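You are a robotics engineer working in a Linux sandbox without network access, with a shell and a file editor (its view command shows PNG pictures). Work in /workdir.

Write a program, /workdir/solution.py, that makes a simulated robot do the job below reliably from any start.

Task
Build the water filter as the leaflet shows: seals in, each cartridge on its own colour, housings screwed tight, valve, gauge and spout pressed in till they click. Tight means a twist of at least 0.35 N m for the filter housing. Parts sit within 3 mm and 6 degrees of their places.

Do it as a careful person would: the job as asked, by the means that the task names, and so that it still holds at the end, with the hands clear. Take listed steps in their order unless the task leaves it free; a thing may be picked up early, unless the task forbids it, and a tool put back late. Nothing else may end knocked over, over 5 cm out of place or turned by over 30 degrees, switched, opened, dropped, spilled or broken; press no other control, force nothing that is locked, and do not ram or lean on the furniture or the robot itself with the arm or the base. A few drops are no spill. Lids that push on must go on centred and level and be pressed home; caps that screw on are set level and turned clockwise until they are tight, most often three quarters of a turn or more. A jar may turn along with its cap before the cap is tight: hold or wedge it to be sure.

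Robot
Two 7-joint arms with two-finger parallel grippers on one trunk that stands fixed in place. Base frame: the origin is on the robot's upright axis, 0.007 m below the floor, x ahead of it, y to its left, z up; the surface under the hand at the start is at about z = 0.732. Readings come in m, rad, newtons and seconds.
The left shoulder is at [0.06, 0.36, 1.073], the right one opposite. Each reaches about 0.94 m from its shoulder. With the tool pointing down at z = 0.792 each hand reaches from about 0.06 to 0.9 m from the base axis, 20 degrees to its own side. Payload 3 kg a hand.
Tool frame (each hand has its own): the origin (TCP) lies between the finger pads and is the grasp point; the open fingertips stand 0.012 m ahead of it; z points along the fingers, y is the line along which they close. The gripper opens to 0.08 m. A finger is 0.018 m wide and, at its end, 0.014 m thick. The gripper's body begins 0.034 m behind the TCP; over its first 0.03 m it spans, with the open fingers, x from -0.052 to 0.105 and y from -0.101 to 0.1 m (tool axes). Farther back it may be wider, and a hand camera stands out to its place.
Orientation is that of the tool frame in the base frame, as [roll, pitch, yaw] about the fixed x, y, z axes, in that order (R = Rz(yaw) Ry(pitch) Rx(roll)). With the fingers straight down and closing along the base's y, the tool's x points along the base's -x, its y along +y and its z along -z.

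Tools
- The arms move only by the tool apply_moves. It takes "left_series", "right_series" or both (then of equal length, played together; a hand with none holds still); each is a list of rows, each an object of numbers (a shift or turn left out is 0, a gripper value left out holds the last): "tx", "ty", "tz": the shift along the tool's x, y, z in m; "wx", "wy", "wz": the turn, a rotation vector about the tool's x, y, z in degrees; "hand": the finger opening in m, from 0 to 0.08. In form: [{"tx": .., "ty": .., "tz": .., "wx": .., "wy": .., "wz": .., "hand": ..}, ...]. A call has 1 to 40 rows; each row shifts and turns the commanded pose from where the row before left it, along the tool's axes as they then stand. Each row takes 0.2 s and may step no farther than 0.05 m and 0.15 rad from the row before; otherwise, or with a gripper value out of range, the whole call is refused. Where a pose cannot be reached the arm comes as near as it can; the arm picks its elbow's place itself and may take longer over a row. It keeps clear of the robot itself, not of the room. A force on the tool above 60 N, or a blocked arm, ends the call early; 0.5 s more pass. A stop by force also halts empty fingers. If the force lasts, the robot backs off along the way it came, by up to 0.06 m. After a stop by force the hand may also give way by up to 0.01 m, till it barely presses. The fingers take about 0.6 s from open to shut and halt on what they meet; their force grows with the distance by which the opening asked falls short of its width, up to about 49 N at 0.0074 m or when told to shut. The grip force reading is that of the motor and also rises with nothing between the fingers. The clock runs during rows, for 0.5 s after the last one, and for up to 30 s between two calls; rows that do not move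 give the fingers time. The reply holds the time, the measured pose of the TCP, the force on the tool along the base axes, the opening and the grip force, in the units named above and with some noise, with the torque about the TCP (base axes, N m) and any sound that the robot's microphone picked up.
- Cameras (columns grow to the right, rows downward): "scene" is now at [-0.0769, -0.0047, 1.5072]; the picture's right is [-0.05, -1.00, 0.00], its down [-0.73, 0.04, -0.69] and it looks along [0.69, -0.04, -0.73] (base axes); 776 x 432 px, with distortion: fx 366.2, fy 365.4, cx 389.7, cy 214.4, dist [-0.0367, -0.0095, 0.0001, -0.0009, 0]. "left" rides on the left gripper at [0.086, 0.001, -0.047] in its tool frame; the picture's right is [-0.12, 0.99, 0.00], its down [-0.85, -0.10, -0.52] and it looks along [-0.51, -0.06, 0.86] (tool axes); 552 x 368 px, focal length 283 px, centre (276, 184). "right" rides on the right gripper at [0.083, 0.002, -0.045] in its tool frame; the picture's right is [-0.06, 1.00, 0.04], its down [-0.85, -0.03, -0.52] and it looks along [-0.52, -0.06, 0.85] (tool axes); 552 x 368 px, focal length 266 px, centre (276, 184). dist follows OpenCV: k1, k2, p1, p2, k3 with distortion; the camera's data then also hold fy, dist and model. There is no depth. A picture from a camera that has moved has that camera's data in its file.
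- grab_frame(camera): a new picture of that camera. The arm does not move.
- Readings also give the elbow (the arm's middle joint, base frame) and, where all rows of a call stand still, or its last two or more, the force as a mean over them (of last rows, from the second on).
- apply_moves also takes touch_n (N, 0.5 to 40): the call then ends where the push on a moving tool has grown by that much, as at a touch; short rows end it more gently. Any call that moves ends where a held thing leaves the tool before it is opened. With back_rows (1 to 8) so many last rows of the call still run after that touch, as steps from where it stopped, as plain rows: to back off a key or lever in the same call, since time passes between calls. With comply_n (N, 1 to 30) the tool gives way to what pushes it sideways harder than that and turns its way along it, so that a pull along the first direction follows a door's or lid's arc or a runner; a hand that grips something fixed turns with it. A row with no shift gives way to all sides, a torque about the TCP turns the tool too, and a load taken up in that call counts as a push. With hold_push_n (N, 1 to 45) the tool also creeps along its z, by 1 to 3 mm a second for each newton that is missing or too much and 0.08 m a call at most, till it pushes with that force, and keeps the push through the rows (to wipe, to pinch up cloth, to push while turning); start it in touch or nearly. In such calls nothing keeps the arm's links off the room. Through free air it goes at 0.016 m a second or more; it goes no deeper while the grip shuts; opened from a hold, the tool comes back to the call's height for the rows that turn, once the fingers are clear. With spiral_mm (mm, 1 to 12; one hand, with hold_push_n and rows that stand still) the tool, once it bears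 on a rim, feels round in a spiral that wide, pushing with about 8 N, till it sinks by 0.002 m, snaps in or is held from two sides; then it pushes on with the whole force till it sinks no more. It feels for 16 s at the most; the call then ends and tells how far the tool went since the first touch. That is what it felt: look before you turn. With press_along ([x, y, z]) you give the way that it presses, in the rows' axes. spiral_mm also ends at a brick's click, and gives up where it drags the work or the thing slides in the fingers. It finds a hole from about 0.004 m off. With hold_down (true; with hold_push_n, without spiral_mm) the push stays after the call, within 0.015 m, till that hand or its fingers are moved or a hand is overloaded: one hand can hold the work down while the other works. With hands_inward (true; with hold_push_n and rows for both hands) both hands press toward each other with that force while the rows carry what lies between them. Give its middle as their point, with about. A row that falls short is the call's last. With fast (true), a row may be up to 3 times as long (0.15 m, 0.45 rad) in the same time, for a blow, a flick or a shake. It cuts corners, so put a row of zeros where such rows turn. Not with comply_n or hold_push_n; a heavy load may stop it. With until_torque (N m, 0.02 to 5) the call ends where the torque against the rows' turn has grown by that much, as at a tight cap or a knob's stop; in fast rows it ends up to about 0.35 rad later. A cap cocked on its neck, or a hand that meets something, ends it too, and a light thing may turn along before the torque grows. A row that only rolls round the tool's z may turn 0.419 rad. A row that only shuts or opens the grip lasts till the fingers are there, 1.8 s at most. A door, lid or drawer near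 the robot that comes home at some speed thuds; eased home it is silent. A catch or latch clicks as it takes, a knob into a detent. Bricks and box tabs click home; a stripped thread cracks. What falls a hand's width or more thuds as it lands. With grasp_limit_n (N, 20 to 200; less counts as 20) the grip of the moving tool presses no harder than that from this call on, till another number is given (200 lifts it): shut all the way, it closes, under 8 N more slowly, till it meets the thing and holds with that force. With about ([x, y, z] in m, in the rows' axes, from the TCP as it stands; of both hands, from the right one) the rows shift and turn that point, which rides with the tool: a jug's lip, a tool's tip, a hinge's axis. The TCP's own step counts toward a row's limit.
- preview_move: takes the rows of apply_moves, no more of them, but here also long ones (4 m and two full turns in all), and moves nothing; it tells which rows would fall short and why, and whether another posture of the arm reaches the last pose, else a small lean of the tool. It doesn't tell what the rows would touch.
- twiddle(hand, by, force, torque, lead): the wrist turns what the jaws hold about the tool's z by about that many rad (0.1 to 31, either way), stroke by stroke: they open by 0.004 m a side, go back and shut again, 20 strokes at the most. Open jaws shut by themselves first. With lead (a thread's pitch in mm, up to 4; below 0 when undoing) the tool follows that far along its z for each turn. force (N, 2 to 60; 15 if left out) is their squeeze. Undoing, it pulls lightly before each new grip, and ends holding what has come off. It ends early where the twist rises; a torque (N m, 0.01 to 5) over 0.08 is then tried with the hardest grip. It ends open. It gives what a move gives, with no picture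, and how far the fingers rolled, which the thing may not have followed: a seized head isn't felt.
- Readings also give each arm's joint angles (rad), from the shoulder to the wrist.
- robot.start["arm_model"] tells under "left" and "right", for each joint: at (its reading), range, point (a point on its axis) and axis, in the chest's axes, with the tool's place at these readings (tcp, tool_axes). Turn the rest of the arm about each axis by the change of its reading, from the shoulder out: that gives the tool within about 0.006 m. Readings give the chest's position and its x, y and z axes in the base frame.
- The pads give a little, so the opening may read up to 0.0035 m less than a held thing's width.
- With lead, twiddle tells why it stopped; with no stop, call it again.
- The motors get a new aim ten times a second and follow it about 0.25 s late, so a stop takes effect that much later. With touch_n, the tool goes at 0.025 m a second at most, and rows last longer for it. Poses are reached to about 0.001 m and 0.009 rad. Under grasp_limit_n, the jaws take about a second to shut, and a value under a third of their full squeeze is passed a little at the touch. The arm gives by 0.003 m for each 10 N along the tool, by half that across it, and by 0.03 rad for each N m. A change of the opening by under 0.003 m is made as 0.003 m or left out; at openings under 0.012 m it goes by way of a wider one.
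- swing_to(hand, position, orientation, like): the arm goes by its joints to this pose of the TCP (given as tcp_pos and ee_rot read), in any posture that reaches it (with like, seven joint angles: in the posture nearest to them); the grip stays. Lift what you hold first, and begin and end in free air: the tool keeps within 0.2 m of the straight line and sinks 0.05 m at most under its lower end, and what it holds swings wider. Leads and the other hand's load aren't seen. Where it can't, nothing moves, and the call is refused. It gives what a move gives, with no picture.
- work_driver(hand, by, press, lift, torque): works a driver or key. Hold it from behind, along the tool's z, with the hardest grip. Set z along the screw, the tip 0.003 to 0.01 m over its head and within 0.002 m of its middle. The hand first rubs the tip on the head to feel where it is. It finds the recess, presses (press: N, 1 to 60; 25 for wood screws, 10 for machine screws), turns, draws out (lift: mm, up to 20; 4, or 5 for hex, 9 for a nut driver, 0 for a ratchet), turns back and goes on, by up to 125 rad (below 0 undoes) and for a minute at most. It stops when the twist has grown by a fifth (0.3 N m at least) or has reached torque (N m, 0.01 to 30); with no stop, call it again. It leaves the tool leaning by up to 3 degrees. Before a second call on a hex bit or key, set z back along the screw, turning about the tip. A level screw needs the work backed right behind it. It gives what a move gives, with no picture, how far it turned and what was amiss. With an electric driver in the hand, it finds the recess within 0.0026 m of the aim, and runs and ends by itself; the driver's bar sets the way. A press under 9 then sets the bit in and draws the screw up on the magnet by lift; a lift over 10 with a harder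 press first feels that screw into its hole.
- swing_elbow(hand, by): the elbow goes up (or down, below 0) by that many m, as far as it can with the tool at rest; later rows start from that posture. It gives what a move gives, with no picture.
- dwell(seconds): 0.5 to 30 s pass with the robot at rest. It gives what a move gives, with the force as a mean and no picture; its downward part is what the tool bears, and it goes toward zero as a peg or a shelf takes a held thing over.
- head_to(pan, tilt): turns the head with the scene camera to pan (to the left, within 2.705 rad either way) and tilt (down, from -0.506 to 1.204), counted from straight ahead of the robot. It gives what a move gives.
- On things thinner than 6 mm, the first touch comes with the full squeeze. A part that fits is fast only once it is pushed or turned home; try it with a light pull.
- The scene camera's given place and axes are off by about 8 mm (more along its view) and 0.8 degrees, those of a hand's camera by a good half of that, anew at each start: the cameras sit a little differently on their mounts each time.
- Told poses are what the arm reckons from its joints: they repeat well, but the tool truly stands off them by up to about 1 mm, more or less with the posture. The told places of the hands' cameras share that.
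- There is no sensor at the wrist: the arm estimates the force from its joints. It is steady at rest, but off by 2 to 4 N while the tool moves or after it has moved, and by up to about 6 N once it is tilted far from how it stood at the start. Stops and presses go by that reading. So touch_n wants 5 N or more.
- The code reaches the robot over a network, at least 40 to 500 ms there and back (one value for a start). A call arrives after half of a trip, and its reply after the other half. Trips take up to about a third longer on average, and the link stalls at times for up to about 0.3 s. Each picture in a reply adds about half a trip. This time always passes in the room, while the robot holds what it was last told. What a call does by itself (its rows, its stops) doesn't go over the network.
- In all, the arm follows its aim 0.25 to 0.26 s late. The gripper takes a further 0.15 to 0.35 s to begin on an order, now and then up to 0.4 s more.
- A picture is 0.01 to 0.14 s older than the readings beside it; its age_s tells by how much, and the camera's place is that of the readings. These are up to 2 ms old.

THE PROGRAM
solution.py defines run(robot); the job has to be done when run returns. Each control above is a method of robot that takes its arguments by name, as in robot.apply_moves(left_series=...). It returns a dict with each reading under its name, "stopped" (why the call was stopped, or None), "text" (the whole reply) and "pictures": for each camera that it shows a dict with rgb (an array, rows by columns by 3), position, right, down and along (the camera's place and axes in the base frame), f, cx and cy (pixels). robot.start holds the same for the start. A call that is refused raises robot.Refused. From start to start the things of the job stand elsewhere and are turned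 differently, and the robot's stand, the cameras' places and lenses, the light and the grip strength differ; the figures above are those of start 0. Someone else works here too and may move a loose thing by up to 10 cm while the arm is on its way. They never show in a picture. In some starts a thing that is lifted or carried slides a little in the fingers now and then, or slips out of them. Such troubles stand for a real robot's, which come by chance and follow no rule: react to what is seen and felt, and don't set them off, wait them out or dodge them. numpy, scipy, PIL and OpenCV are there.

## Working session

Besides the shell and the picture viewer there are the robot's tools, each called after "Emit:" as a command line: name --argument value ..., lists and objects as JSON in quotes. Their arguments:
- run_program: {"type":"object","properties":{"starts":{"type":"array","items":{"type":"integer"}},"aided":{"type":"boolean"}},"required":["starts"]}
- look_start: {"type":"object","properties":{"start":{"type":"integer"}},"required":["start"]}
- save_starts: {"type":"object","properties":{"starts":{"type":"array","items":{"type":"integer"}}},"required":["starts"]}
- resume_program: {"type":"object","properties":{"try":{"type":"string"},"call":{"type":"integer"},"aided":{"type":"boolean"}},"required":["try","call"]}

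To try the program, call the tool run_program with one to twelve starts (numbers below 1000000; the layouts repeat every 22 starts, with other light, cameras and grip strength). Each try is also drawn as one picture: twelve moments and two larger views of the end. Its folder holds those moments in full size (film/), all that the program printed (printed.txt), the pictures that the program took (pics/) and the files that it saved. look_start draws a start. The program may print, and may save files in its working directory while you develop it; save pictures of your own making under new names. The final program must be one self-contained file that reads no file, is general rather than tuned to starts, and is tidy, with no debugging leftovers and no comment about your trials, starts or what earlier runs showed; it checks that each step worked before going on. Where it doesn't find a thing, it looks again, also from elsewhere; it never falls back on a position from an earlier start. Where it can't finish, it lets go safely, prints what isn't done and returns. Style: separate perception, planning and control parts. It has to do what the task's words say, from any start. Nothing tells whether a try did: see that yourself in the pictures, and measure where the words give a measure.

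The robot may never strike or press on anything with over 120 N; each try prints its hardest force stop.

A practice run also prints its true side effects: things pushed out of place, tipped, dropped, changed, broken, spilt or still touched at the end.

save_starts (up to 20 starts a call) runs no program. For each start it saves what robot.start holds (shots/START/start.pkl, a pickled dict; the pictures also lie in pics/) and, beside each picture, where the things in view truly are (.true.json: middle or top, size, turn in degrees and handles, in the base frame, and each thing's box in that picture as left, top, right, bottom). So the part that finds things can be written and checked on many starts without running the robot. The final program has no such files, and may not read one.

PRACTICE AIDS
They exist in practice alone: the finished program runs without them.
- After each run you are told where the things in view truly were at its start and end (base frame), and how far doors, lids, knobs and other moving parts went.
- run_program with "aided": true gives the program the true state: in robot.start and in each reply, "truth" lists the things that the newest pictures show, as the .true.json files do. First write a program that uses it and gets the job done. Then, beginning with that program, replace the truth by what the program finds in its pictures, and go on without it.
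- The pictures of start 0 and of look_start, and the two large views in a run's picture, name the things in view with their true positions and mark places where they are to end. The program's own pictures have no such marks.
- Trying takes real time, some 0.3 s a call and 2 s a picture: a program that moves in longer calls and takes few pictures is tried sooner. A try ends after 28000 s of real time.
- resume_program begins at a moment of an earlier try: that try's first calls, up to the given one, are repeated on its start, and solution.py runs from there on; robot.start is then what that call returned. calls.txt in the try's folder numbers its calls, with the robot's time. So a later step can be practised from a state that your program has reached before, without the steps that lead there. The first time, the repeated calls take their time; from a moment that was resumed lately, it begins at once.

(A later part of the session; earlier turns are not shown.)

```bash
cd /workdir; cat src/n_moves.py src/t_rig.py
```

```text
DETOUR, TOO_HARD = 3.0, 6.5
FINGERTIPS = Grasp(pose(12.1 * MM * EZ) @ DOWN, 15 * MM, 22 * MM)


@dataclass
class Hold:
    """A way to take or leave a thing: the tool's poses and postures when drawn back, at the thing, and after the move."""
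    hand: str
    grasp: Grasp
    tools: np.ndarray
    joints: np.ndarray
    cost: float

    @property
    def frame(self):
        return self.tools[1] @ inverse(self.grasp.frame)


class Station:
    """What it costs to take or leave a thing, by hand, by pose of the thing and by grasp."""

    def __init__(self, planner, thing, frames, grasps, rise=LIFT, extra=0.0, leaving=False, touched=(), back=0.0):
        tools = frames[:, None] @ np.array([grasp.frame for grasp in grasps])
        paths = np.stack([backed(tools, APPROACH), backed(tools, APPROACH / 2), tools,
                          raised(backed(tools, back / 2), rise / 2), raised(backed(tools, back), rise)], 2).reshape(-1, 5, 4, 4)
        costs = (np.broadcast_to(extra, (2, *tools.shape[:2])) + [grasp.cost for grasp in grasps]).reshape(2, -1)
        costs[:, paths[:, 2, 2, 2] > 0.3] = np.inf
        openings = np.tile([grasp.release if leaving else grasp.opening for grasp in grasps], len(frames))
        live = np.isfinite(costs).any(0)
        costs[:, live] += planner.hand_cost(paths[live], openings[live, None], (thing,), touched, thing.kind.lowest(frames[0]))
        joints, costs = zip(*(planner.stops(hand, paths[:, ::2], cost) for hand, cost in zip(HANDS, costs)))
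        self.grasps, self.paths = grasps, paths[:, ::2].reshape(*tools.shape[:2], 3, 4, 4)
        self.joints, self.costs = np.reshape(joints, (2, *tools.shape[:2], 3, 7)), np.reshape(costs, (2, *tools.shape[:2]))

    def best(self, extra=0.0):
        """The cheapest hold, given further costs by hand, pose and grasp; None if there is none."""
        total = self.costs + extra
        hand, frame, grasp = index = np.unravel_index(total.argmin(), total.shape)
        if np.isfinite(total[index]):
            return Hold(HANDS[hand], self.grasps[grasp], self.paths[frame, grasp], self.joints[index], total[index])
        return None

    @property
    def least(self):
        return self.costs.min(1, keepdims=True)


def only(hand):
    return np.where(np.array(HANDS) == hand, 0, np.inf)[:, None, None]


class Tactician:
    """Chooses hands, grasps and places for moving things."""

    def __init__(self, planner):
        self.planner, self.world = planner, planner.world

    def standing_cost(self, thing, frames, least, ample, skip=()):
        """How tight it is for the thing itself at each pose."""
        balls = carried(frames, thing.kind.balls)
        return crowding(self.planner.rooms(balls, (thing, *skip), table=False).min(-1), least, ample)

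    def taking(self, thing):
        """Taking a thing where it is: straight up or, if there is no room for that, back along the way that the hand came."""
        station = partial(Station, self.planner, thing, thing.kind.spins(thing.pose), thing.kind.grasps,
                          touched=self.world.all_of(REST, BASE) if thing.kind is SEAL else ())
        upward = station()
        return upward if upward.costs.min() < np.inf or thing.kind is SPOUT else station(rise=3 * MM, back=APPROACH)

    def seating(self, thing, seat, grasps, turns=24):
        """Setting a part loosely into its seat. A fitting may go in at any turn, since it can be turned there."""
        base = self.world.base
        spins = wrap(circle(turns))
        frames = seat.frame(base, seat.loose) @ turned(EZ, spins)
        extra = np.zeros(len(spins))
        if not thing.kind.round:
            extra = (spins != 0) * 2.0 + 0.5 * np.abs(spins) + self.standing_cost(thing, frames, 4 * MM, 10 * MM, (base,))
        return Station(self.planner, thing, frames, grasps, seat.clear - seat.loose, extra[:, None], leaving=True,
                       touched=(base,) if thing.kind is SEAL else ())

    def spots(self, thing, count=400):
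        """Resting poses on free parts of the table, with their costs."""
        kind, random = thing.kind, np.random.default_rng(0)
        rests = np.array([rest for rest in kind.rests[:2] if kind.lowest(rest) < 2 * MM])
        x, y, yaw = random.uniform((0.4, -0.5, -np.pi), (0.8, 0.5, np.pi), (6 * count, 3)).T
        frames = flat_pose(x, y, self.world.table, yaw) @ rests[random.integers(len(rests), size=len(x))]
        costs = self.standing_cost(thing, frames, 0.02, FAR) + np.where(self.world.on_table(place(frames)), 0, np.inf)
        best = np.argsort(costs, kind="stable")[:count]
        return frames[best], costs[best]

    def probe(self):
        """A way to set the fingertips on a free part of the table, near the base."""
        patch = Thing(SEAL, np.eye(4))
        frames, costs = self.spots(patch)
        costs = costs + 5 * norm(place(frames) - place(self.world.base.pose))
        return Station(self.planner, patch, frames, [FINGERTIPS], extra=costs[:, None]).best()

    def detour(self, thing, grasps, before, after):
        """The best way to set a thing down so as to take it anew; None if there is none.

        Before and after are costs by hand and grasp: of the given grasps so far, and of the kind's grasps from then on.
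        """
        spots, costs = self.spots(thing)
        frames = thing.kind.spins(spots[:, None], 4)
        spins = frames.shape[1]
        leaving = Station(self.planner, thing, np.vstack(frames), grasps, extra=costs.repeat(spins)[:, None] + before, leaving=True)
        chosen = np.argsort(leaving.costs.min((0, 2)).reshape(-1, spins).min(1))[:100]
        again = Station(self.planner, thing, np.vstack(frames[chosen]), thing.kind.grasps, extra=after + DETOUR)
        onward = np.full(len(spots), np.inf)
        onward[chosen] = again.costs.min((0, 2)).reshape(-1, spins).min(1)
        return leaving.best(onward.repeat(spins)[:, None])

    def pick(self, thing, seat, reluctance):
        """The hold in which to take a part that is bound for a seat, and the one to set it down in if that is better by far enough."""
        grasps = thing.kind.grasps
        taking, seating = self.taking(thing), self.seating(thing, seat, grasps)
        direct = (taking.least + seating.least).min() - reluctance
        if taking.costs.min() + seating.costs.min() + 2 * DETOUR < direct:
            easiest = np.argsort(taking.costs.min((0, 1)))[:6]
            leaving = self.detour(thing, [grasps[index] for index in easiest], taking.least[..., easiest], seating.least)
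            if leaving and leaving.cost < direct:
                return taking.best(only(leaving.hand) + [0 if grasp is leaving.grasp else np.inf for grasp in grasps]), leaving
        return taking.best(seating.least), None

    def along(self, thing, ways, grasps, extra=0.0, moving=()):
        """The best hold that takes a thing along one of the ways (ways by poses), with others moving along."""
        tools = (ways[:, None] @ np.array([grasp.frame for grasp in grasps])[:, None]).reshape(-1, *ways.shape[1:])
        paths = np.concatenate([backed(tools[:, :1], APPROACH), tools, backed(tools[:, -1:], APPROACH)], 1)
        openings = np.tile([grasp.release for grasp in grasps], len(ways))[:, None]
        costs = (np.broadcast_to(extra, len(ways))[:, None] + [grasp.cost for grasp in grasps]).ravel()
        costs += np.maximum(self.planner.hand_cost(paths[:, :2], openings, (thing,)),
                            self.planner.hand_cost(paths[:, 2:], openings, (thing, *moving)))
        joints, costs = map(np.array, zip(*(self.planner.stops(hand, paths, costs, haste=0.3) for hand in HANDS)))
        hand, best = np.unravel_index(costs.argmin(), costs.shape)
        return Hold(HANDS[hand], grasps[best % len(grasps)], paths[best], joints[hand, best], costs[hand, best])

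    def stroke(self, thing, turn, grasps):
        """A hold that turns an upright thing about its axis by as much of the given angle as can be; and that angle."""
        starts, found = thing.kind.spins(thing.pose, 24), []
        for share in (1, 0.75, 0.55, 0.4, 0.28, 0.18):
            loss = 2.5 * np.log(1 / share) + (share < 1)
            if all(hold.cost > loss + 0.5 for hold, _ in found):
                angles = np.linspace(0, share * turn, int(abs(share * turn) / 0.4) + 2)
                found.append((self.along(thing, starts[:, None] @ turned(EZ, angles), grasps, loss), angles[-1]))
        hold, angle = min(found, key=lambda option: option[0].cost)
        if hold.cost == np.inf:
            raise Failure(f"no hand can turn the {thing.kind.name}")
        return hold, angle

    def overreach(self, frames, seats):
        """For each pose of the base, a rough cost of how far a wrist has to go from a shoulder to work at the seats."""
        shoulders = np.array([limb.arm.shoulder for limb in self.planner.limbs.values()])
        needs = [norm(apply(frames, seat.spot + wrists)[..., None, :] - shoulders).min((-1, -2)) - easy
                 for seat in seats for wrists, easy in WRISTS[seat.kind]]
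        return 250 * np.max(needs, axis=0, initial=0)

    def handy(self, kind):
        """The grasps in which a kind can be taken with ease, where it is or from elsewhere on the table."""
        part = Thing(kind, np.eye(4))
        frames = np.vstack(kind.spins(self.spots(part, 80)[0][:, None], 4))
        stations = [Station(self.planner, part, frames, kind.grasps), *map(self.taking, self.world.loose(kind))]
        return [grasp for grasp, *costs in zip(kind.grasps, *(station.costs.min((0, 1)) for station in stations)) if min(costs) < 4]

    def hardship(self, frames, seats):
        """For each pose of the base, what the hardest of the work at the seats would cost."""
        if seats[0].kind not in FITTINGS:
            return self.overreach(frames, seats)
        world, before, costs = self.world, self.world.base.pose, np.zeros(len(frames))
        for seat in seats:
            part, handy = Thing(seat.kind, np.eye(4)), self.handy(seat.kind) or seat.kind.grasps
            for index, frame in enumerate(frames):
                world.move_base(frame)
                pressing = self.seating(part, seat, part.kind.grasps, 24 if part.kind.round else 1)
                costs[index] = max(costs[index], pressing.costs.min() + self.seating(part, seat, handy).costs.min())
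            world.move_base(before)
        return costs

    def drag(self, handle, seats):
        """A hold on the handle that moves the base to where the work at the seats is easier; None if there is no need or way."""
        base, random, count = self.world.base, self.planner.random, 2500
        now = self.hardship(base.pose[None], seats)[0]
        if now < TOO_HARD:
            return None
        shifts, yaws = random.laplace(0, 0.07, (count, 3)) * (1, 1, 0), wrap(random.laplace(0, 0.6, count))
        shares = np.linspace(0, 1, 7)
        ways = shifted(base.pose @ turned(EZ, yaws[:, None] * shares), shifts[:, None] * shares[:, None])
        costs = np.where(self.world.on_table(place(ways[:, -1])), 5 * norm(shifts) + 0.7 * np.abs(yaws), np.inf)
        costs += self.standing_cost(base, ways[:, 2:], 6 * MM, 30 * MM, self.world.mounted).mean(1)
        likely = np.argsort(costs + self.overreach(ways[:, -1], seats) / 2 + random.uniform(0, 3, count))[:20]
        hardships = self.hardship(ways[likely, -1], seats)
        ways, costs = ways[likely], costs[likely] + np.where(hardships < now - 2, hardships, np.inf)
        best = np.argsort(costs)[:5]
        ways = handle.kind.spins((ways[best] @ inverse(base.pose) @ handle.pose)[:, :, None], 24).swapaxes(1, 2)
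        hold = self.along(handle, np.vstack(ways), [grasp for grasp in handle.kind.grasps if grasp.tilt < 40 * DEG],
                          costs[best].repeat(ways.shape[1]), (base, *self.world.mounted))
        return hold if hold.cost < np.inf else None


def wrist_points(tilt=0.0, *sides):
    """Where the wrist is, from a spot of the base, when the hand works there tilted towards each of the sides; in degrees."""
    return 0.05 * EZ + 0.207 * (np.cos(tilt * DEG) * EZ + np.sin(tilt * DEG) * heading(np.array(sides or [0]) * DEG))


WRISTS = {HOUSING: [(wrist_points(), 0.77)], VALVE: [(wrist_points(60, 180, 225, 270), 0.72), (wrist_points(25, 250), 0.73)],
          GAUGE: [(wrist_points(30, 270), 0.73)], SPOUT: [(wrist_points(), 0.78)]}


# ======================================================================================
# Control
# ======================================================================================

ROW_SHIFT, ROW_TURN, ROW_ROLL, CALL_ROWS = 0.045, 0.14, 0.41, 40
GIVE = 0.15 * MM
FEEL, BUMP = 8.0, 12.0
EMPTY = 1.5 * MM


class Refusal(Failure):
    """The robot would not do what it was told."""


def plain(values):
    return [float(value) for value in values]


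def row(shift=(0, 0, 0), turn=(0, 0, 0)):
    return dict(zip(("tx", "ty", "tz", "wx", "wy", "wz"), plain([*shift, *np.degrees(turn)])))


def rows_between(start, end, step=ROW_SHIFT):
    distance, angle = gap(start, end)
    poses = blend(start, end, np.linspace(0, 1, int(max(distance / step, angle / ROW_TURN)) + 2))
    return [row(place(move), rotvec(move[:3, :3])) for move in inverse(poses[:-1]) @ poses[1:]]


class Rig:
    """The robot's controls in terms of poses; keeps the limbs up to date with every reply."""

    def __init__(self, robot):
        self.robot, self.clicks = robot, 0
        self.limbs = {hand: Limb(Arm(robot.start, hand), None, None, 0.0) for hand in HANDS}
        self.note(robot.start)
        self.aims = {hand: limb.tool for hand, limb in self.limbs.items()}

    def note(self, reply):
        self.reply = reply
        self.clicks += any("heard" in line and ("snap" in line or "click" in line) for line in reply["text"].lower().splitlines())
        for hand, limb in self.limbs.items():
            limb.joints, limb.opening = np.array(reply[f"{hand}_joint angles"]), reply[f"{hand}_width"]
            limb.put(pose(reply[f"{hand}_tcp_pos"], Rotation.from_euler("xyz", reply[f"{hand}_ee_rot"]).as_matrix()))

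    def force(self, hand):
        return np.array(self.reply[f"{hand}_contact_force"])

    def call(self, name, **arguments):
        try:
            self.note(getattr(self.robot, name)(**arguments))
        except self.robot.Refused as refusal:
            raise Refusal(f"{name} was refused: {refusal}") from None
        for hand, limb in self.limbs.items():
            if limb.load and (limb.opening < EMPTY or "left the tool" in str(self.reply["stopped"])):
                lost, limb.load, limb.opening, self.aims[hand] = limb.load, None, 0.0, limb.tool
                raise Failure(f"the {lost.kind.name} slipped out of the fingers")
        return self.reply["stopped"]

    def swing(self, hand, joints, tool=None, splits=4):
        """Goes to a posture by the joints, in pieces short enough for the hand and its load to keep to the planned way."""
        limb = self.limbs[hand]
        tool = limb.arm.tool(joints) if tool is None else tool
        way = place(limb.arm.tool(limb.joints + np.linspace(0, 1, 9)[:, None] * (joints - limb.joints)))
        bulge = norm(np.cross(way - way[0], unit(way[-1] - way[0]))).max()
        dip, most = min(way[0, 2], way[-1, 2]) - way[:, 2].min(), 0.95 if limb.load else np.inf
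        if bulge < 0.12 and dip < 0.03 and np.abs(joints - limb.joints).max() < most and self.try_swing(hand, joints, tool):
            self.aims[hand] = limb.tool if self.reply["stopped"] else tool
        elif not splits:
            self.line(hand, tool)
        else:
            self.swing(hand, (limb.joints + joints) / 2, None, splits - 1)
            self.swing(hand, joints, tool, splits - 1)
        if self.reply["stopped"]:
            raise Failure(f"the {hand} arm was stopped on its way: {self.reply['stopped']}")

    def try_swing(self, hand, joints, tool):
        try:
            self.call("swing_to", hand=hand, position=plain(place(tool)), like=plain(joints),
                      orientation=plain(Rotation.from_matrix(tool[:3, :3]).as_euler("xyz")))
        except Refusal:
            return False
        return True

    def play(self, hand, rows, **options):
        """Runs rows and tells why they were stopped, if they were."""
        for start in range(0, len(rows), CALL_ROWS):
            if self.call("apply_moves", **{f"{hand}_series": rows[start:start + CALL_ROWS]}, **options):
                break
        return self.reply["stopped"]

    def line(self, hand, *goals, step=ROW_SHIFT, **options):
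        """Moves the tool straight from pose to pose and tells why it was stopped, if it was."""
        rows = [piece for start, end in zip((self.aims[hand], *goals), goals) for piece in rows_between(start, end, step)]
        stopped = self.play(hand, rows, **options)
        self.aims[hand] = self.limbs[hand].tool if stopped else goals[-1]
        return stopped

    def feel(self, hand, goal, force=FEEL, step=ROW_SHIFT):
        """Moves the tool straight to a pose or till it touches something. A touch counts once it comes twice at one place."""
        for _ in range(5):
            before = self.limbs[hand].tool
            if not self.line(hand, goal, step=step, touch_n=force):
                return False
            if gap(before, self.limbs[hand].tool)[0] < 1.5 * MM:
                break
        return True

    def aim_for(self, hand, goal):
        """The aim that brings the tool to a nearby pose, given the little by which it now misses its aim."""
        return goal @ inverse(self.limbs[hand].tool) @ self.aims[hand]

    def feel_for_hole(self, hand, width):
        limb = self.limbs[hand]
        self.play(hand, [{}] * 3, hold_push_n=8, spiral_mm=width / MM, press_along=plain(-limb.tool[2, :3]))
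        self.aims[hand] = limb.tool

    def bear_down(self, hand, force):
        """Presses with a tool that points down and is held where it is."""
        aim = self.aims[hand]
        self.line(hand, raised(aim, self.limbs[hand].tool[2, 3] - aim[2, 3] - 3.3 * GIVE * force))

    def press(self, hand, goal, force):
        """Pushes a tool that points down towards a pose with about the given force."""
        self.line(hand, raised(goal, -2.3 * GIVE * force), step=2.5 * MM, touch_n=force)

    def press_till_click(self, hand):
        """Presses a gripped part straight down, harder step by step and yielding sideways; tells whether it clicked."""
        limb, start, idle, clicks = self.limbs[hand], self.aims[hand], self.force(hand), self.clicks
        origin, slant = place(limb.tool), -EZ
        for depth in np.arange(4, 40, 2.5) * MM:
            if self.line(hand, shifted(start, depth * slant)) or self.clicks > clicks or norm(self.force(hand)) > 50:
                break
            slant = slant + (GIVE * (self.force(hand) - idle) + origin - place(limb.tool)) * (1, 1, 0) / depth
        self.line(hand, raised(start, limb.tool[2, 3] - origin[2]))
        return self.clicks > clicks

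    def roll(self, hand, angle, step=ROW_ROLL, **options):
        """Rolls the tool about its own axis; tells how far it got and why it was stopped, if it was."""
        limb, count = self.limbs[hand], int(abs(angle) / step) + 1
        tool, wrist = limb.tool, limb.joints[6]
        stopped = self.play(hand, [row(turn=angle / count * EZ)] * count, **options)
        about_right = np.sign(angle) * abs(limb.joints[6] - wrist)
        rolled = about_right + wrap(angle_about(tool[:3, 2], tool[:3, 0], limb.tool[:3, 0]) - about_right)
        self.aims[hand] = limb.tool if stopped else self.aims[hand] @ turned(EZ, angle)
        return rolled, stopped

    def grip(self, hand, opening, **options):
        self.play(hand, [{"hand": float(np.clip(opening, 0, MAX_OPENING))}], **options)
        return self.limbs[hand].opening

    def picture(self, camera):
        return self.robot.grab_frame(camera=camera)["pictures"][camera]
```

```bash
cd /workdir; cat src/u_scout.py
```

```text
class Mover:
    """Takes the arms through free space."""

    def __init__(self, rig, planner):
        self.rig, self.planner = rig, planner

    def follow(self, hand, joints, tool=None):
        route = self.planner.route(hand, joints)
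        for index, posture in enumerate(route or (), 1):
            self.rig.swing(hand, posture, tool if index == len(route) else None)
        return route is not None

    def park(self, hand):
        limb, rest = self.rig.limbs[hand], self.planner.rest_posture(hand)
        return limb.arm.travel(limb.joints, rest) < 0.05 or self.follow(hand, rest)

    def go(self, hand, joints, tool, then=()):
        """Goes to a posture. The other arm makes way, also for the postures that come then."""
        limbs = self.rig.limbs
        crowded = ball_gap(limbs[hand].balls(np.vstack([joints, *then])), limbs[other(hand)].balls()).min() < 0.012
        if crowded or not self.follow(hand, joints, tool):
            aside = self.park(other(hand)) or self.park(hand) and self.park(other(hand))
            if not (aside and self.follow(hand, joints, tool)):
                raise Failure(f"the {hand} arm finds no way")


NOMINAL_TABLE = 0.73
WHOLE_TABLE, WORK_AREA = ((0.22, -0.95), (1.2, 0.95)), ((0.25, -0.72), (1.05, 0.65))
STOCK = {BLOCK: 1, SEAL: 3, REST: 1, HOUSING: 3, **dict.fromkeys(CARTRIDGES.values(), 1), VALVE: 1, GAUGE: 1, SPOUT: 1}
SLIDES = np.array([np.eye(4), *pose(9 * MM * np.array([EX, -EX, EZ, -EZ, 2 * EZ])), *turned(EY, np.array(both_ways(12, 24)) * DEG)])
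BARRELS = (HOUSING, *CARTRIDGES.values())


def in_hand(limb):
    """The doubt about a load's pose. The spout's chrome shows poorly, but pads on both sides of its bend leave it little play."""
    if limb.load.kind is SPOUT and abs(limb.grasp.frame[1, 1]) > 0.9:
        return Unknown(limb.load, (0.3, 0.04, 0.15), (0.02, 1, 0.3), limb.tool)
    lean = 1 if limb.load.kind in BARRELS else 3
    return Unknown(limb.load, (5, 1, 5), (lean, 8, lean), limb.tool)


def held_frame(limb):
    """The pose of a load in the tool's frame. A barrel's axis can only lie midway between the pads."""
    frame = inverse(limb.grasp.frame)
    if limb.load.kind in BARRELS:
        frame = pose(axes=rotation(np.cross(frame[:3, 2], unit(frame[:3, 2] * (1, 0, 1))))) @ frame
        frame[1, 3] = 0
    return frame


class Scout:
    """Takes pictures with the hands' cameras and keeps the world in step with them."""

    def __init__(self, rig, tactician, mover):
        self.rig, self.tactician, self.mover = rig, tactician, mover
        self.planner, self.world = tactician.planner, tactician.world
        self.cameras = {hand: Camera(inverse(limb.tool) @ camera_pose(rig.robot.start["pictures"][hand]))
                        for hand, limb in rig.limbs.items()}

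    def view(self, hand):
        limb, camera, picture = self.rig.limbs[hand], self.cameras[hand], self.rig.picture(hand)
        limb.put(camera_pose(picture) @ inverse(camera.mount))
        bare = replace(self.rig.limbs[other(hand)], load=None)
        return View(picture, camera, np.vstack([carried(limb.tool, finger_balls(limb.opening)), bare.balls()]))

    def post(self, hand, points, **wishes):
        """Brings a hand's camera to where it sees the points; tells whether that could be done."""
        stop = self.planner.viewpoint(hand, points, self.cameras[hand].mount, **wishes)
        return stop is not None and self.mover.follow(hand, stop.joints[0], stop.tools[0])

    def eye(self, hand):
        return self.rig.limbs[hand].tool @ self.cameras[hand].mount

    def survey(self, scatter=0.0):
        """Views from above that cover the table."""
        views = []
        for hand, side in zip(HANDS, (1, -1)):
            self.mover.park(other(hand))
            for x, y in ((0.55, 0.62), (0.45, 0.36), (0.8, 0.36), (0.8, 0.1), (0.45, 0.1)):
                point = (x, side * y - 0.04, self.world.table) + scatter * heading(self.planner.random.uniform(-np.pi, np.pi))
                if self.post(hand, [point], distance=0.43, elevation=85 * DEG):
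                    views.append(self.view(hand))
        return views

    def circle(self, hand, points, distance, elevations):
        """Views of some points from several sides, with the camera turned several ways."""
        views, sides, rights = [], [], []
        self.mover.park(other(hand))
        for elevation in elevations:
            if self.post(hand, points, distance=distance, elevation=elevation * DEG, unlike=sides, unrolled=rights):
                views.append(self.view(hand))
                sides.append(place(self.eye(hand)) - np.mean(points, axis=0))
                rights.append(self.eye(hand)[:3, 0])
        return views

    def circle_base(self):
        points = apply(self.world.base.pose, list(SOCKETS.values())) + COLLAR_TOP * EZ
        return [view for hand in HANDS[::-1] for view in self.circle(hand, points, 0.23, (35, 45, 75))]

    def circle_spot(self, spot, distance):
        hand = min(HANDS, key=lambda hand: norm(self.rig.limbs[hand].arm.shoulder - spot))
        return self.circle(hand, [np.minimum(spot, (9, 9, self.world.table + 0.07))], distance, (85, 55, 55))

    def calibrate(self, views, height, *reaches):
        """Finds how the cameras truly sit on the hands, by the base, whose height is in doubt by so much."""
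        base, told = self.world.base, [Unknown(camera, 4, 0.4) for camera in self.cameras.values()]
        for reach in reaches:
            fit([on_table(base, 15, 8, height, base.kind.wobble), *told], views, self.world.things, reach * MM)
        level, base.pose = base.pose[2, 3], raised(base.pose, self.world.table - base.pose[2, 3])
        self.world.set_table(level)
        return [View(view.picture, view.camera, view.balls) for view in views]

    def find_base(self, views):
        """Finds the base, and with it the table's height and how the cameras sit; tells whether it was found."""
        world, results = self.world, []
        world.things, level = [], world.table
        for _, base in Search(views, world, *WORK_AREA).candidates(BASE, [0])[:4]:
            world.things, world.table = [base], level
            for camera in self.cameras.values():
                camera.pose = np.eye(4)
            fit([on_table(base, 30, height=12)], views, [], 25 * MM)
            self.calibrate(views, 12, 15, 5)
            results.append((credit(base, views, []), base, [camera.pose for camera in self.cameras.values()]))
        trust, base, poses = max(results, key=score_of, default=(0, None, None))
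        if trust > DOUBTFUL:
            world.things, world.table = [base], base.pose[2, 3]
            for camera, frame in zip(self.cameras.values(), poses):
                camera.pose = frame
        return trust > DOUBTFUL

    def feel_table(self):
        """Finds the table's exact height by a light touch with the fingertips."""
        rig, world, hold = self.rig, self.world, self.tactician.probe()
        if hold:
            rig.grip(hold.hand, hold.grasp.opening)
            self.mover.go(hold.hand, hold.joints[0], hold.tools[0], hold.joints)
            rig.line(hold.hand, raised(hold.tools[1], 12 * MM), touch_n=BUMP)
            if rig.feel(hold.hand, raised(hold.tools[1], -14 * MM), step=1.2 * MM):
                rig.bear_down(hold.hand, 5)
                error = rig.limbs[hold.hand].tool[2, 3] - hold.tools[1][2, 3]
                world.set_table(world.table + error * (abs(error) < 7 * MM))
            rig.line(hold.hand, hold.tools[0])

    def take_stock(self):
        """Finds everything on the table."""
        world, views = self.world, []
        for hand, tool in self.rig.aims.items():
            if tool[2, 3] < world.table + 0.35:
                self.rig.line(hand, raised(tool, world.table + 0.36 - tool[2, 3]))
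        for scatter in (0, 0.08, 0.12):
            world.things, world.table = [Thing(UNSEEN, pose(NOMINAL_TABLE * EZ))], NOMINAL_TABLE
            views += self.survey(scatter)
            for camera in self.cameras.values():
                camera.grey = table_colour([view for view in views if view.camera is camera], world.table)
            if self.find_base(views):
                break
        else:
            raise Failure("the base is not to be seen")
        self.find_missing(self.calibrate(views, 12, 3))
        world.mark_extent()
        views = self.calibrate(self.circle_base() + views, 12, 6, 3)
        self.feel_table()
        views, world.things = self.calibrate(views, 0.01, 3, 2), [world.base]
        self.find_missing(views)
        world.mark_extent()

    def review(self, spot, seat):
        """Finds everything anew, with a closer look at one spot; gives the part that sits in the seat, if one does."""
        world = self.world
        mouth = place(seat.frame(world.base, seat.mouth))
        close = self.circle_spot(mouth, 0.28)
        views = close + (self.circle_spot(spot, 0.33) if norm((spot - mouth)[:2]) > 0.1 else []) + self.survey(scatter=0.05)
        base, world.things = world.base, []
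        self.find_again(base, views, 0.2)
        world.things = [base, *world.mounted]
        world.follow_base()
        self.refresh(base, views)
        self.find_missing(views)
        trust, part = Search(close, world, *WORK_AREA).in_seat(seat)
        complete = len(world.all_of(seat.kind)) == STOCK[seat.kind]
        rival = min(world.loose(seat.kind), key=lambda thing: credit(thing, views, world.things)) if complete else None
        if trust > (credit(rival, views, world.things) if rival else DOUBTFUL):
            world.forget(rival)
            world.things.append(part)
            return part
        self.track_down(seat.kind, views, spot)
        return next((seal for seal in world.loose(SEAL) if seat.kind is SEAL and seat.distance(base, seal) < 16 * MM), None)

    def track_down(self, kind, views, spot):
        """Makes sure from close by of the loose things of a kind, and looks round a spot and elsewhere for one that is missing."""
        world = self.world
        for thing in world.loose(kind):
            if credit(thing, views, world.things) < CERTAIN:
                self.relocate(thing)
        for point in [(*spot[:2], world.table), *Search(views, world, *WORK_AREA).patches(kind, 3)]:
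            if len(world.all_of(kind)) < STOCK[kind]:
                self.relocate(Thing(kind, flat_pose(*point[:2], world.table, 0.0) @ kind.rests[0]))

    def find_again(self, thing, views, reach):
        """Looks round the place where a thing was and moves it to where it is; tells whether it was found."""
        search, kind = Search(views, self.world, thing.middle - reach, thing.middle + reach), thing.kind
        trust, found = search.best([(1, replace(thing))], tilt=3 * kind.wobble)
        trust, found = max((1.2 * trust, found), search.find(kind), key=score_of)
        if trust < 0.8 * CERTAIN and kind not in (BASE, SPOUT):
            odd_trust, odd = search.tumbled(kind)
            trust, found = max((trust, found), (0.75 * odd_trust, odd), key=score_of)
        there = trust > (DOUBTFUL if kind is SPOUT else 0.75 * LIKELY)
        thing.pose = found.pose if there else thing.pose
        return there

    def relocate(self, thing):
        """Finds a loose part anew from close by, or forgets it; tells whether it was found."""
        views = self.circle_spot(thing.middle, 0.18 + thing.kind.reach)
        self.world.forget(thing)
        there = self.find_again(thing, views, 0.11)
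        if there:
            self.world.things.append(thing)
        return there

    def find_missing(self, views):
        world = self.world
        self.find_leaflets(views, CERTAIN)
        for kind, count in STOCK.items():
            for _ in range(count - len(world.all_of(kind))):
                search = Search(views, world, *WORK_AREA)
                trust, thing = search.find(kind)
                if kind is SPOUT and world.all_of(BLOCK):
                    standing = search.best([(1, Thing(SPOUT, frame)) for frame in world.all_of(BLOCK)[0].pose @ SPOUT_IN_BLOCK], tilt=3)
                    trust, thing = max((0.8 * trust, thing), standing, key=score_of)
                if trust > DOUBTFUL:
                    world.things.append(thing)
        self.find_leaflets(views, LIKELY)
        world.clutter = Search(views, world, *WHOLE_TABLE).clutter()

    def find_leaflets(self, views, least):
        """Finds the first leaflet, and the second if it has the least credit."""
        for needed in (LIKELY, least)[len(self.world.all_of(LEAFLET)):]:
            trust, leaflet = Search(views, self.world, *WHOLE_TABLE).find(LEAFLET)
            if trust > needed:
                self.world.things.append(leaflet)

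    def refresh(self, thing, views, height=1.0):
        """Brings the pose of a thing that lies on the table or sits on the base up to date."""
        world = self.world
        if thing in world.mounted:
            self.refresh(world.base, views)
            fit([on_table(thing, 1, 15, height, 2)], views, world.things, 4 * MM)
            world.mount(thing)
        else:
            fit_resting(thing, views, world.things, 8 * MM)
            world.follow_base()
            if thing.kind is SPOUT:
                self.place_by_block(thing, views)
        if credit(thing, views, world.things) < UNLIKELY and support(thing, views, world.things) < 0.33:
            raise Failure(f"the {thing.kind.name} is not where it was")

    def place_by_block(self, spout, views):
        """Places a spout that stands in the block by the block, which shows far better than chrome."""
        for block in self.world.all_of(BLOCK):
            fit_resting(block, views, self.world.things, 4 * MM)
            spout.pose = next((frame for frame in block.pose @ SPOUT_IN_BLOCK
                               if norm(apply(frame, SPOUT.middle) - spout.middle) < 9 * MM), spout.pose)

    def base_turn(self, hands, seat, most):
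        """Finds how far the base has been turned clockwise about a seat, by the given angle at most; zero if it is hidden."""
        world, views, before = self.world, [self.view(hand) for hand in hands], self.world.base.pose

        def try_out(frame):
            world.move_base(frame)
            return credit(world.base, views, world.things), frame

        angles = np.arange(0, max(most, 0) + 2 * DEG, 1.5 * DEG)
        trust, frame = max(map(try_out, before @ pose(seat.spot) @ turned(EZ, -angles) @ pose(-seat.spot)), key=score_of)
        try_out(frame if trust > 0.7 * DOUBTFUL else before)
        if trust > 0.7 * DOUBTFUL:
            self.refresh(world.base, views)
        return angle_about(EZ, world.base.pose[:3, 0], before[:3, 0])

    def watch(self, hold, seat):
        """Brings the free hand's camera to where it sees a part enter its seat; tells whether that could be done."""
        heights = mm(2, 14, 80, 120) if seat.kind in BARRELS else mm(2, 14)
        points = place(seat.frame(self.world.base, seat.mouth)) + heights[:, None] * EZ
        own_view = place(hold.tools[1] @ self.cameras[hold.hand].mount) - points[0]
        return self.post(other(hold.hand), points, elevation=28 * DEG, work=hold.joints, unlike=[own_view, hold.tools[1][:3, 0]])

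    def measure_load(self, hand, watched):
        """Measures how a hand holds its load, which may have slid, and where the base stands against it."""
        limb, world = self.rig.limbs[hand], self.world
        views = [self.view(camera) for camera in [other(hand)] * watched + [hand]]
        load, found = limb.load, []
        for frame in limb.tool @ SLIDES @ held_frame(limb):
            load.pose = frame
            fit([in_hand(limb)], views, world.things, 5 * MM)
            trust = np.mean([support(load, [view], world.things) for view in views]) * (0.4 + likeness(load, views, world.things))
            shift, turn = gap(limb.grasp.frame, inverse(load.pose) @ limb.tool)
            found.append(((trust + 0.15) * np.exp(-shift / 0.05 - turn / (90 * DEG)) - 0.15, load.pose))
        trust, load.pose = max(found, key=score_of)
        if trust < UNLIKELY:
            raise Failure(f"the {load.kind.name} is not to be seen in the fingers")
        self.refresh(world.base, views)
        unknowns = [in_hand(limb), on_table(world.base, 5, 3, 1.5, 0.01)]
        if watched:
            views[0].camera = replace(views[0].camera)
            unknowns.append(Unknown(views[0].camera, 0.8, 0.1))
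        fit(unknowns, views, world.things, 3 * MM)
        load.pose, world.base.pose = raised(np.array([load.pose, world.base.pose]), world.table - world.base.pose[2, 3])
        world.follow_base()
        limb.grasp = replace(limb.grasp, frame=inverse(load.pose) @ limb.tool)
        return views

    def inspect(self, part, seat):
        """Measures from two sides how a part sits in its seat."""
        hand = min(HANDS, key=lambda hand: norm(place(self.rig.limbs[hand].tool) - part.middle))
        views = [self.view(hand)]
        top = apply(part.pose, part.kind.corners.max(0) * EZ)
        if self.post(hand, [top], distance=0.16, elevation=80 * DEG, unlike=[place(self.eye(hand)) - top]):
            views.append(self.view(hand))
        self.refresh(part, views, height=5)
        if not seat.holds(self.world.base, part):
            raise Failure(f"the {seat.name} stands askew")
        if part.kind is GAUGE:
            turn = dial_turn(part, views)
            if turn is None:
                raise Failure("the gauge's needle is not to be seen")
            part.pose = part.pose @ turned(EZ, turn)
            self.world.mount(part)
```

```bash
cd /workdir; cat src/v_skills.py
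```

```text
PRESS_GRASP = replace(FINGERTIPS, frame=raised(FINGERTIPS.frame, 4 * MM))
CAP_GRASPS = [grasp for grasp in HOUSING.grasps if grasp.tilt < DEG]
STROKE, FREE_TURN = 4.3, 11.0
SNUG, TIGHT = 0.45, 0.7
HANDLE, SPOUT_PORT = (next(seat for seat in SEATS if seat.kind is kind) for kind in (HOUSING, SPOUT))
TRIALS = 8


class Handler:
    """Takes, moves and leaves things."""

    def __init__(self, robot):
        self.rig, self.world = Rig(robot), World(NOMINAL_TABLE)
        self.planner = Planner(self.world, self.rig.limbs)
        self.tactician, self.mover = Tactician(self.planner), Mover(self.rig, self.planner)
        self.scout = Scout(self.rig, self.tactician, self.mover)

    def come_to(self, thing, hold, opening):
        """Brings the open hand before a thing and looks at it; gives the hold's poses for where it truly is."""
        self.rig.grip(hold.hand, opening)
        self.mover.go(hold.hand, hold.joints[0], hold.tools[0], hold.joints)
        expected = thing.pose
        self.scout.refresh(thing, [self.scout.view(hold.hand)])
        return thing.pose @ inverse(expected) @ hold.tools

    def close_on(self, thing, hold, tool):
        rig, hand = self.rig, hold.hand
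        rig.limbs[hand].grasp = hold.grasp
        if rig.line(hand, backed(tool, 0.04), tool, touch_n=FEEL):
            rig.feel(hand, tool)
        if gap(rig.limbs[hand].tool, tool)[0] > 4 * MM:
            raise Failure(f"the fingers met something on their way to the {thing.kind.name}")
        if not -4 * MM < rig.grip(hand, 0) - hold.grasp.width < 3 * MM:
            raise Failure(f"the {thing.kind.name} is not properly between the fingers")

    def let_go(self, hand):
        limb = self.rig.limbs[hand]
        opening = max(limb.grasp.release, limb.opening + 6 * MM)
        limb.load = limb.grasp = None
        if limb.opening > EMPTY:
            self.rig.grip(hand, opening)
        self.rig.line(hand, backed(limb.tool, APPROACH))

    def take(self, thing, hold):
        tools = self.come_to(thing, hold, hold.grasp.opening)
        self.close_on(thing, hold, raised(tools[1], -hold.grasp.sink))
        self.rig.limbs[hold.hand].load = thing
        if self.rig.line(hold.hand, tools[2], step=0.015):
            raise Failure(f"the {thing.kind.name} did not come along")

    def set_down(self, hold):
        self.mover.go(hold.hand, hold.joints[2], hold.tools[2], hold.joints)
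        self.rig.feel(hold.hand, raised(hold.tools[1], 8 * MM), BUMP)
        self.rig.feel(hold.hand, raised(hold.tools[1], -1 * MM), step=2 * MM)
        self.let_go(hold.hand)

    def free_hands(self):
        """Lets go of what is gripped where it stands, and sets down what is carried."""
        for hand, limb in self.rig.limbs.items():
            if limb.load:
                height = limb.load.kind.lowest(limb.load.pose) - self.world.table
                self.rig.line(hand, raised(limb.tool, np.clip(0.15 - height, 0, 0.11)), step=0.02)
                hold = self.tactician.detour(limb.load, [limb.grasp], only(hand), 0.0)
                if hold:
                    self.set_down(hold)
                else:
                    self.rig.feel(hand, raised(limb.tool, -height - 0.11))
            if limb.grasp:
                self.let_go(hand)

    def draw_base(self, handle, seats):
        """Moves the base by a handle if the work at some seats is hard to reach; tells whether it did."""
        hold = self.tactician.drag(handle, seats)
        if hold:
            base, limb = self.world.base, self.rig.limbs[hold.hand]
            tools = self.come_to(base, hold, hold.grasp.release)
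            self.close_on(handle, hold, tools[1])
            start = limb.tool
            self.rig.line(hold.hand, *raised(tools[1:-1], 4 * MM), tools[-2], step=8 * MM)
            end = limb.tool @ inverse(start) @ base.pose
            self.world.move_base(flat_pose(*place(end)[:2], self.world.table, bearing(end[:3, 0])))
            self.let_go(hold.hand)
            self.scout.refresh(base, self.scout.circle_base())
        return bool(hold)


class Builder(Handler):
    """Puts the filter together."""

    def __init__(self, robot):
        super().__init__(robot)
        self.parts, self.done, self.screwed, self.clicked = {}, [], set(), set()
        self.latest, self.loosened = None, False

    def choose(self, seat, reluctance):
        """A loose part for a seat, the hold to take it in, and the hold to set it down in if it has to be taken anew.

        Where the tall spout keeps the hands from another fitting, it is stood loosely in its port ahead of time.
        """
        loose = self.world.loose(seat.kind)
        if seat.kind is HOUSING:
            loose.sort(key=lambda thing: -self.tactician.taking(thing).costs.min())
        loose.sort(key=lambda thing: seat.distance(self.world.base, thing) > 0.06)
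        for thing in loose:
            self.latest = thing
            if seat.kind in FITTINGS and not self.scout.relocate(thing):
                raise Failure(f"the {seat.name} is not where it was")
            hold, detour = self.tactician.pick(thing, seat, reluctance)
            if hold:
                return thing, hold, detour
        if loose and seat.kind in (VALVE, GAUGE) and SPOUT_PORT not in self.parts:
            self.set_in(self.fetch(SPOUT_PORT), SPOUT_PORT)
            return self.choose(seat, reluctance)
        raise Failure(f"no {seat.kind.name} can be {'taken' if loose else 'seen'}")

    def fetch(self, seat):
        """Gets a part into a hand that can set it into the seat, and gives that hand."""
        for detours in range(4):
            thing, hold, detour = self.choose(seat, DETOUR * detours)
            self.take(thing, hold)
            if not detour:
                return hold.hand
            self.set_down(detour)
        raise Failure(f"the {seat.kind.name} cannot be got into a useful hold")

    def bring_over(self, hand, seat):
        """Carries a part over its seat; gives its turn about the seat's axis, and whether the other hand watches."""
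        limb = self.rig.limbs[hand]
        for _ in range(3):
            hold = self.tactician.seating(limb.load, seat, [limb.grasp]).best(only(hand))
            if not hold:
                break
            spin = inverse(seat.frame(self.world.base, seat.loose)) @ hold.frame
            self.mover.go(hand, hold.joints[2], hold.tools[2], hold.joints)
            watched = self.scout.watch(hold, seat)
            self.scout.measure_load(hand, watched)
            shift, turn = gap(hold.grasp.frame, limb.grasp.frame)
            if shift < 5 * MM and turn < 8 * DEG:
                return spin, watched
        raise Failure(f"the {seat.kind.name} has slid too far in the fingers")

    def line_up(self, hand, seat, spin, watched):
        """Brings a part's foot straight over the mouth of its seat. A seal, being limp, may hang as it does."""
        limb, base, start = self.rig.limbs[hand], self.world.base, self.world.base.pose
        for _ in range(4):
            spin = pose(axes=(inverse(base.pose) @ limb.load.pose)[:3, :3]) if seat.kind is SEAL else spin
            heights = (max(self.height(limb.load), seat.mouth + 5 * MM), seat.mouth + 5 * MM)
            aims = [self.rig.aim_for(hand, seat.frame(base, height) @ spin @ limb.grasp.frame) for height in heights]
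            if self.rig.line(hand, *aims, touch_n=BUMP) and self.rig.feel(hand, aims[1], BUMP):
                raise Failure(f"the {seat.kind.name} met something on its way down")
            self.scout.measure_load(hand, watched)
            if gap(start, base.pose)[0] > 10 * MM:
                raise Failure(f"the base moves away under the {seat.kind.name}")
            miss = inverse(seat.frame(base, heights[1]) @ spin) @ limb.load.pose
            if norm(miss[:2, 3]) < 1 * MM and (seat.kind is SEAL or angle_between(miss[:3, 2], EZ) < 2 * DEG):
                break

    def height(self, part):
        return part.pose[2, 3] - self.world.base.pose[2, 3]

    def finger_room(self, hand):
        """How far a hand may sink before its fingers come close to the collars."""
        limb = self.rig.limbs[hand]
        balls = carried(limb.tool, finger_balls(limb.opening))
        return (balls[:, 2] - balls[:, 3]).min() - self.world.table - COLLAR_TOP - 2 * MM

    def set_in(self, hand, seat):
        """Sets the part that a hand holds loosely into its seat."""
        rig, part = self.rig, self.rig.limbs[hand].load
        spin, watched = self.bring_over(hand, seat)
        depth = seat.loose + (3 * MM if seat.kind in FITTINGS else -8 * MM)
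        enough = seat.clear if seat.kind is SEAL else (seat.mouth + seat.loose) / 2
        along_pads = unit(np.cross(EZ, (spin @ rig.limbs[hand].grasp.frame)[:3, 1]))
        for offset in mm(0, 0, 2.5, -2.5, 5, -5):
            self.line_up(hand, seat, shifted(spin, offset * along_pads), watched)
            above = rig.aims[hand]
            rig.feel(hand, raised(above, max(depth - self.height(part), -self.finger_room(hand))), step=1.5 * MM)
            if self.height(part) > enough:
                rig.feel_for_hole(hand, 3 * MM)
            if self.height(part) < enough and norm(place(rig.limbs[hand].tool - above)[:2]) < 4.5 * MM:
                self.parts[seat] = part
                rig.limbs[hand].load = None
                self.world.mount(part)
                return self.let_go(hand)
            rig.line(hand, above)
            self.scout.measure_load(hand, watched)
        raise Failure(f"the {seat.name} does not go in")

    def put_home(self, part, seat, height):
        part.pose = seat.frame(self.world.base, height) @ turned(EZ, -self.twist(part))
        self.world.mount(part)

    def twist(self, part):
        """The turn that would bring a part in line with the base."""
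        return angle_about(EZ, part.pose[:3, 0], self.world.base.pose[:3, 0])

    def check_seated(self, part, seat):
        self.put_home(part, seat, seat.home)
        self.scout.inspect(part, seat)
        if self.height(part) - seat.home > 3.5 * MM:
            raise Failure(f"the {seat.name} sits too high")
        self.put_home(part, seat, seat.home)

    def centre_seal(self, hand, above):
        """Closes the fingers to a seal's width just over its collar, which pushes it off the rim."""
        self.rig.line(hand, above)
        self.rig.grip(hand, 76 * MM)
        self.rig.line(hand, raised(above, -1 * MM - self.finger_room(hand)), step=3 * MM)
        self.rig.grip(hand, 58 * MM)
        self.rig.grip(hand, 64 * MM)
        self.rig.line(hand, above)
        self.rig.grip(hand, PRESS_GRASP.opening)

    def press_seal(self, seal, seat):
        """Pushes a seal down with both fingertips, crosswise by turns, till they have met the floor twice running."""
        top, floored = seat.mouth + 3 * MM, 0
        self.put_home(seal, seat, top)
        hold, _ = self.tactician.stroke(seal, np.pi / 2, [PRESS_GRASP])
        tools = self.come_to(self.world.base, hold, PRESS_GRASP.opening)[1:-1]
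        limb = self.rig.limbs[hold.hand]
        for way, force in zip([tools[:1]] + [tools, tools[::-1]] * 3, (25, 25, 32, 36, 36, 36, 36)):
            self.rig.line(hold.hand, *way)
            bottom = raised(way[-1], seat.home - top)
            self.rig.press(hold.hand, bottom, force)
            short = limb.tool[2, 3] - bottom[2, 3]
            floored = floored + 1 if short < 2 * MM else 0
            if floored == 2:
                break
            if short > 8 * MM:
                self.centre_seal(hold.hand, way[-1])
        self.rig.line(hold.hand, way[-1], backed(way[-1], APPROACH))
        if floored < 2:
            raise Failure("the seal does not go down")

    def tighten(self, hand, seat, room, eyes):
        """Turns a gripped housing on slowly, bearing down on it so that the base stays put.

        It is tight once the twist has stopped it twice running, or once the base turns along even so.
        Tells whether that came about within the room that the wrist has.
        """
        snug = False
        while room > 0.1:
            self.rig.bear_down(hand, 18)
            angle, step, torque = (0.2, 0.025, TIGHT) if snug else (0.6, 0.05, SNUG)
            rolled, stopped = self.rig.roll(hand, min(room, angle), step, until_torque=torque)
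            if self.scout.base_turn(eyes, seat, rolled) > 4 * DEG or stopped and snug:
                return True
            room, snug = room - max(rolled, step), stopped
        return False

    def screw(self, housing, seat):
        """Turns a housing down its thread, stroke by stroke, till it is tight."""
        rig = self.rig
        self.put_home(housing, seat, np.clip(self.height(housing), seat.home, seat.loose))
        hold, stroke = self.tactician.stroke(housing, -STROKE, CAP_GRASPS)
        hand, stroke = hold.hand, -stroke
        start = self.come_to(self.world.base, hold, hold.grasp.release)[1]
        eyes = [hand] + [other(hand)] * self.scout.watch(hold, seat)
        self.close_on(housing, hold, start)
        free = FREE_TURN * (seat not in self.screwed)
        self.screwed.add(seat)
        for _ in range(int(2 * FREE_TURN / stroke) + 2):
            if free > 0.1:
                rig.bear_down(hand, 6)
                rolled, stopped = rig.roll(hand, free / np.ceil(free / stroke), until_torque=TIGHT)
                free = 0.0 if stopped else free - rolled
            elif self.tighten(hand, seat, stroke, eyes):
                return self.let_go(hand)
            rig.grip(hand, hold.grasp.release)
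            level = max(rig.limbs[hand].tool[2, 3], (seat.frame(self.world.base, seat.home) @ hold.grasp.frame)[2, 3])
            rolled = (angle_about(-EZ, start[:3, 0], rig.aims[hand][:3, 0]) + 1) % (2 * np.pi) - 1
            rig.line(hand, raised(start, level - start[2, 3]) @ turned(EZ, rolled))
            rig.roll(hand, -rolled)
            rig.grip(hand, 0)
        raise Failure("the housing does not come tight")

    def press_fitting(self, part, seat):
        """Turns a fitting in its port, stroke by stroke, till it faces as in the leaflet, and presses it home."""
        for _ in range(12):
            self.scout.inspect(part, seat)
            self.put_home(part, seat, seat.loose)
            twist = self.twist(part)
            hold, angle = self.tactician.stroke(part, twist, part.kind.grasps)
            tools = self.come_to(self.world.base, hold, hold.grasp.release)
            self.close_on(part, hold, tools[1])
            self.rig.line(hold.hand, *tools[2:-1])
            part.pose = part.pose @ turned(EZ, angle)
            self.world.mount(part)
            if abs(twist) < 8 * DEG and angle == twist:
                if not self.rig.press_till_click(hold.hand):
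                    raise Failure(f"the {seat.name} did not click")
                self.clicked.add(seat)
                return self.let_go(hold.hand)
            self.let_go(hold.hand)
        raise Failure(f"the {seat.name} cannot be turned the right way")

    def make_reachable(self, seat):
        """Moves the base where the work is hard to reach: by a collar or a port at first, later by the middle housing."""
        kinds = FITTINGS if seat.kind in FITTINGS else (HOUSING,)
        seats = [ahead for ahead in SEATS if ahead.kind in kinds and ahead not in self.done]
        if HANDLE not in self.done:
            self.draw_base(self.world.base, seats)
        else:
            self.loosened |= self.draw_base(self.parts[HANDLE], seats)
        if self.loosened:
            self.screw(self.parts[HANDLE], HANDLE)
            self.loosened = False

    def fill(self, seat):
        self.make_reachable(seat)
        if seat not in self.parts:
            self.set_in(self.fetch(seat), seat)
        part = self.parts[seat]
        if seat.kind is SEAL:
            self.press_seal(part, seat)
        elif seat.kind is HOUSING:
            self.screw(part, seat)
        elif seat.kind in FITTINGS and seat not in self.clicked:
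            self.press_fitting(part, seat)
        self.check_seated(part, seat)

    def recover(self, seat):
        self.free_hands()
        self.world.mounted.pop(self.parts.pop(seat, None), None)
        part = self.scout.review((self.latest or self.world.base).middle, seat)
        if part:
            self.parts[seat] = part
            self.world.mount(part)

    def attempt(self, seat):
        for trial in range(TRIALS):
            try:
                if trial:
                    self.recover(seat)
                return self.fill(seat)
            except Failure as failure:
                print(f"{seat.name}: {failure}")
        raise Failure(f"the {seat.name} could not be fitted")

    def build(self):
        self.scout.take_stock()
        for seat in SEATS:
            self.attempt(seat)
            self.done.append(seat)

    def withdraw(self):
        self.free_hands()
        for hand in HANDS * 2:
            self.mover.park(hand)


def run(robot):
    builder = Builder(robot)
    for step in (builder.build, builder.withdraw):
        try:
            step()
        except Failure as failure:
            print(f"Stopped: {failure}.")
    undone = [seat.name for seat in SEATS if seat not in builder.done]
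    print(f"Not done: {', '.join(undone)}." if undone else "The water filter is built.")
```

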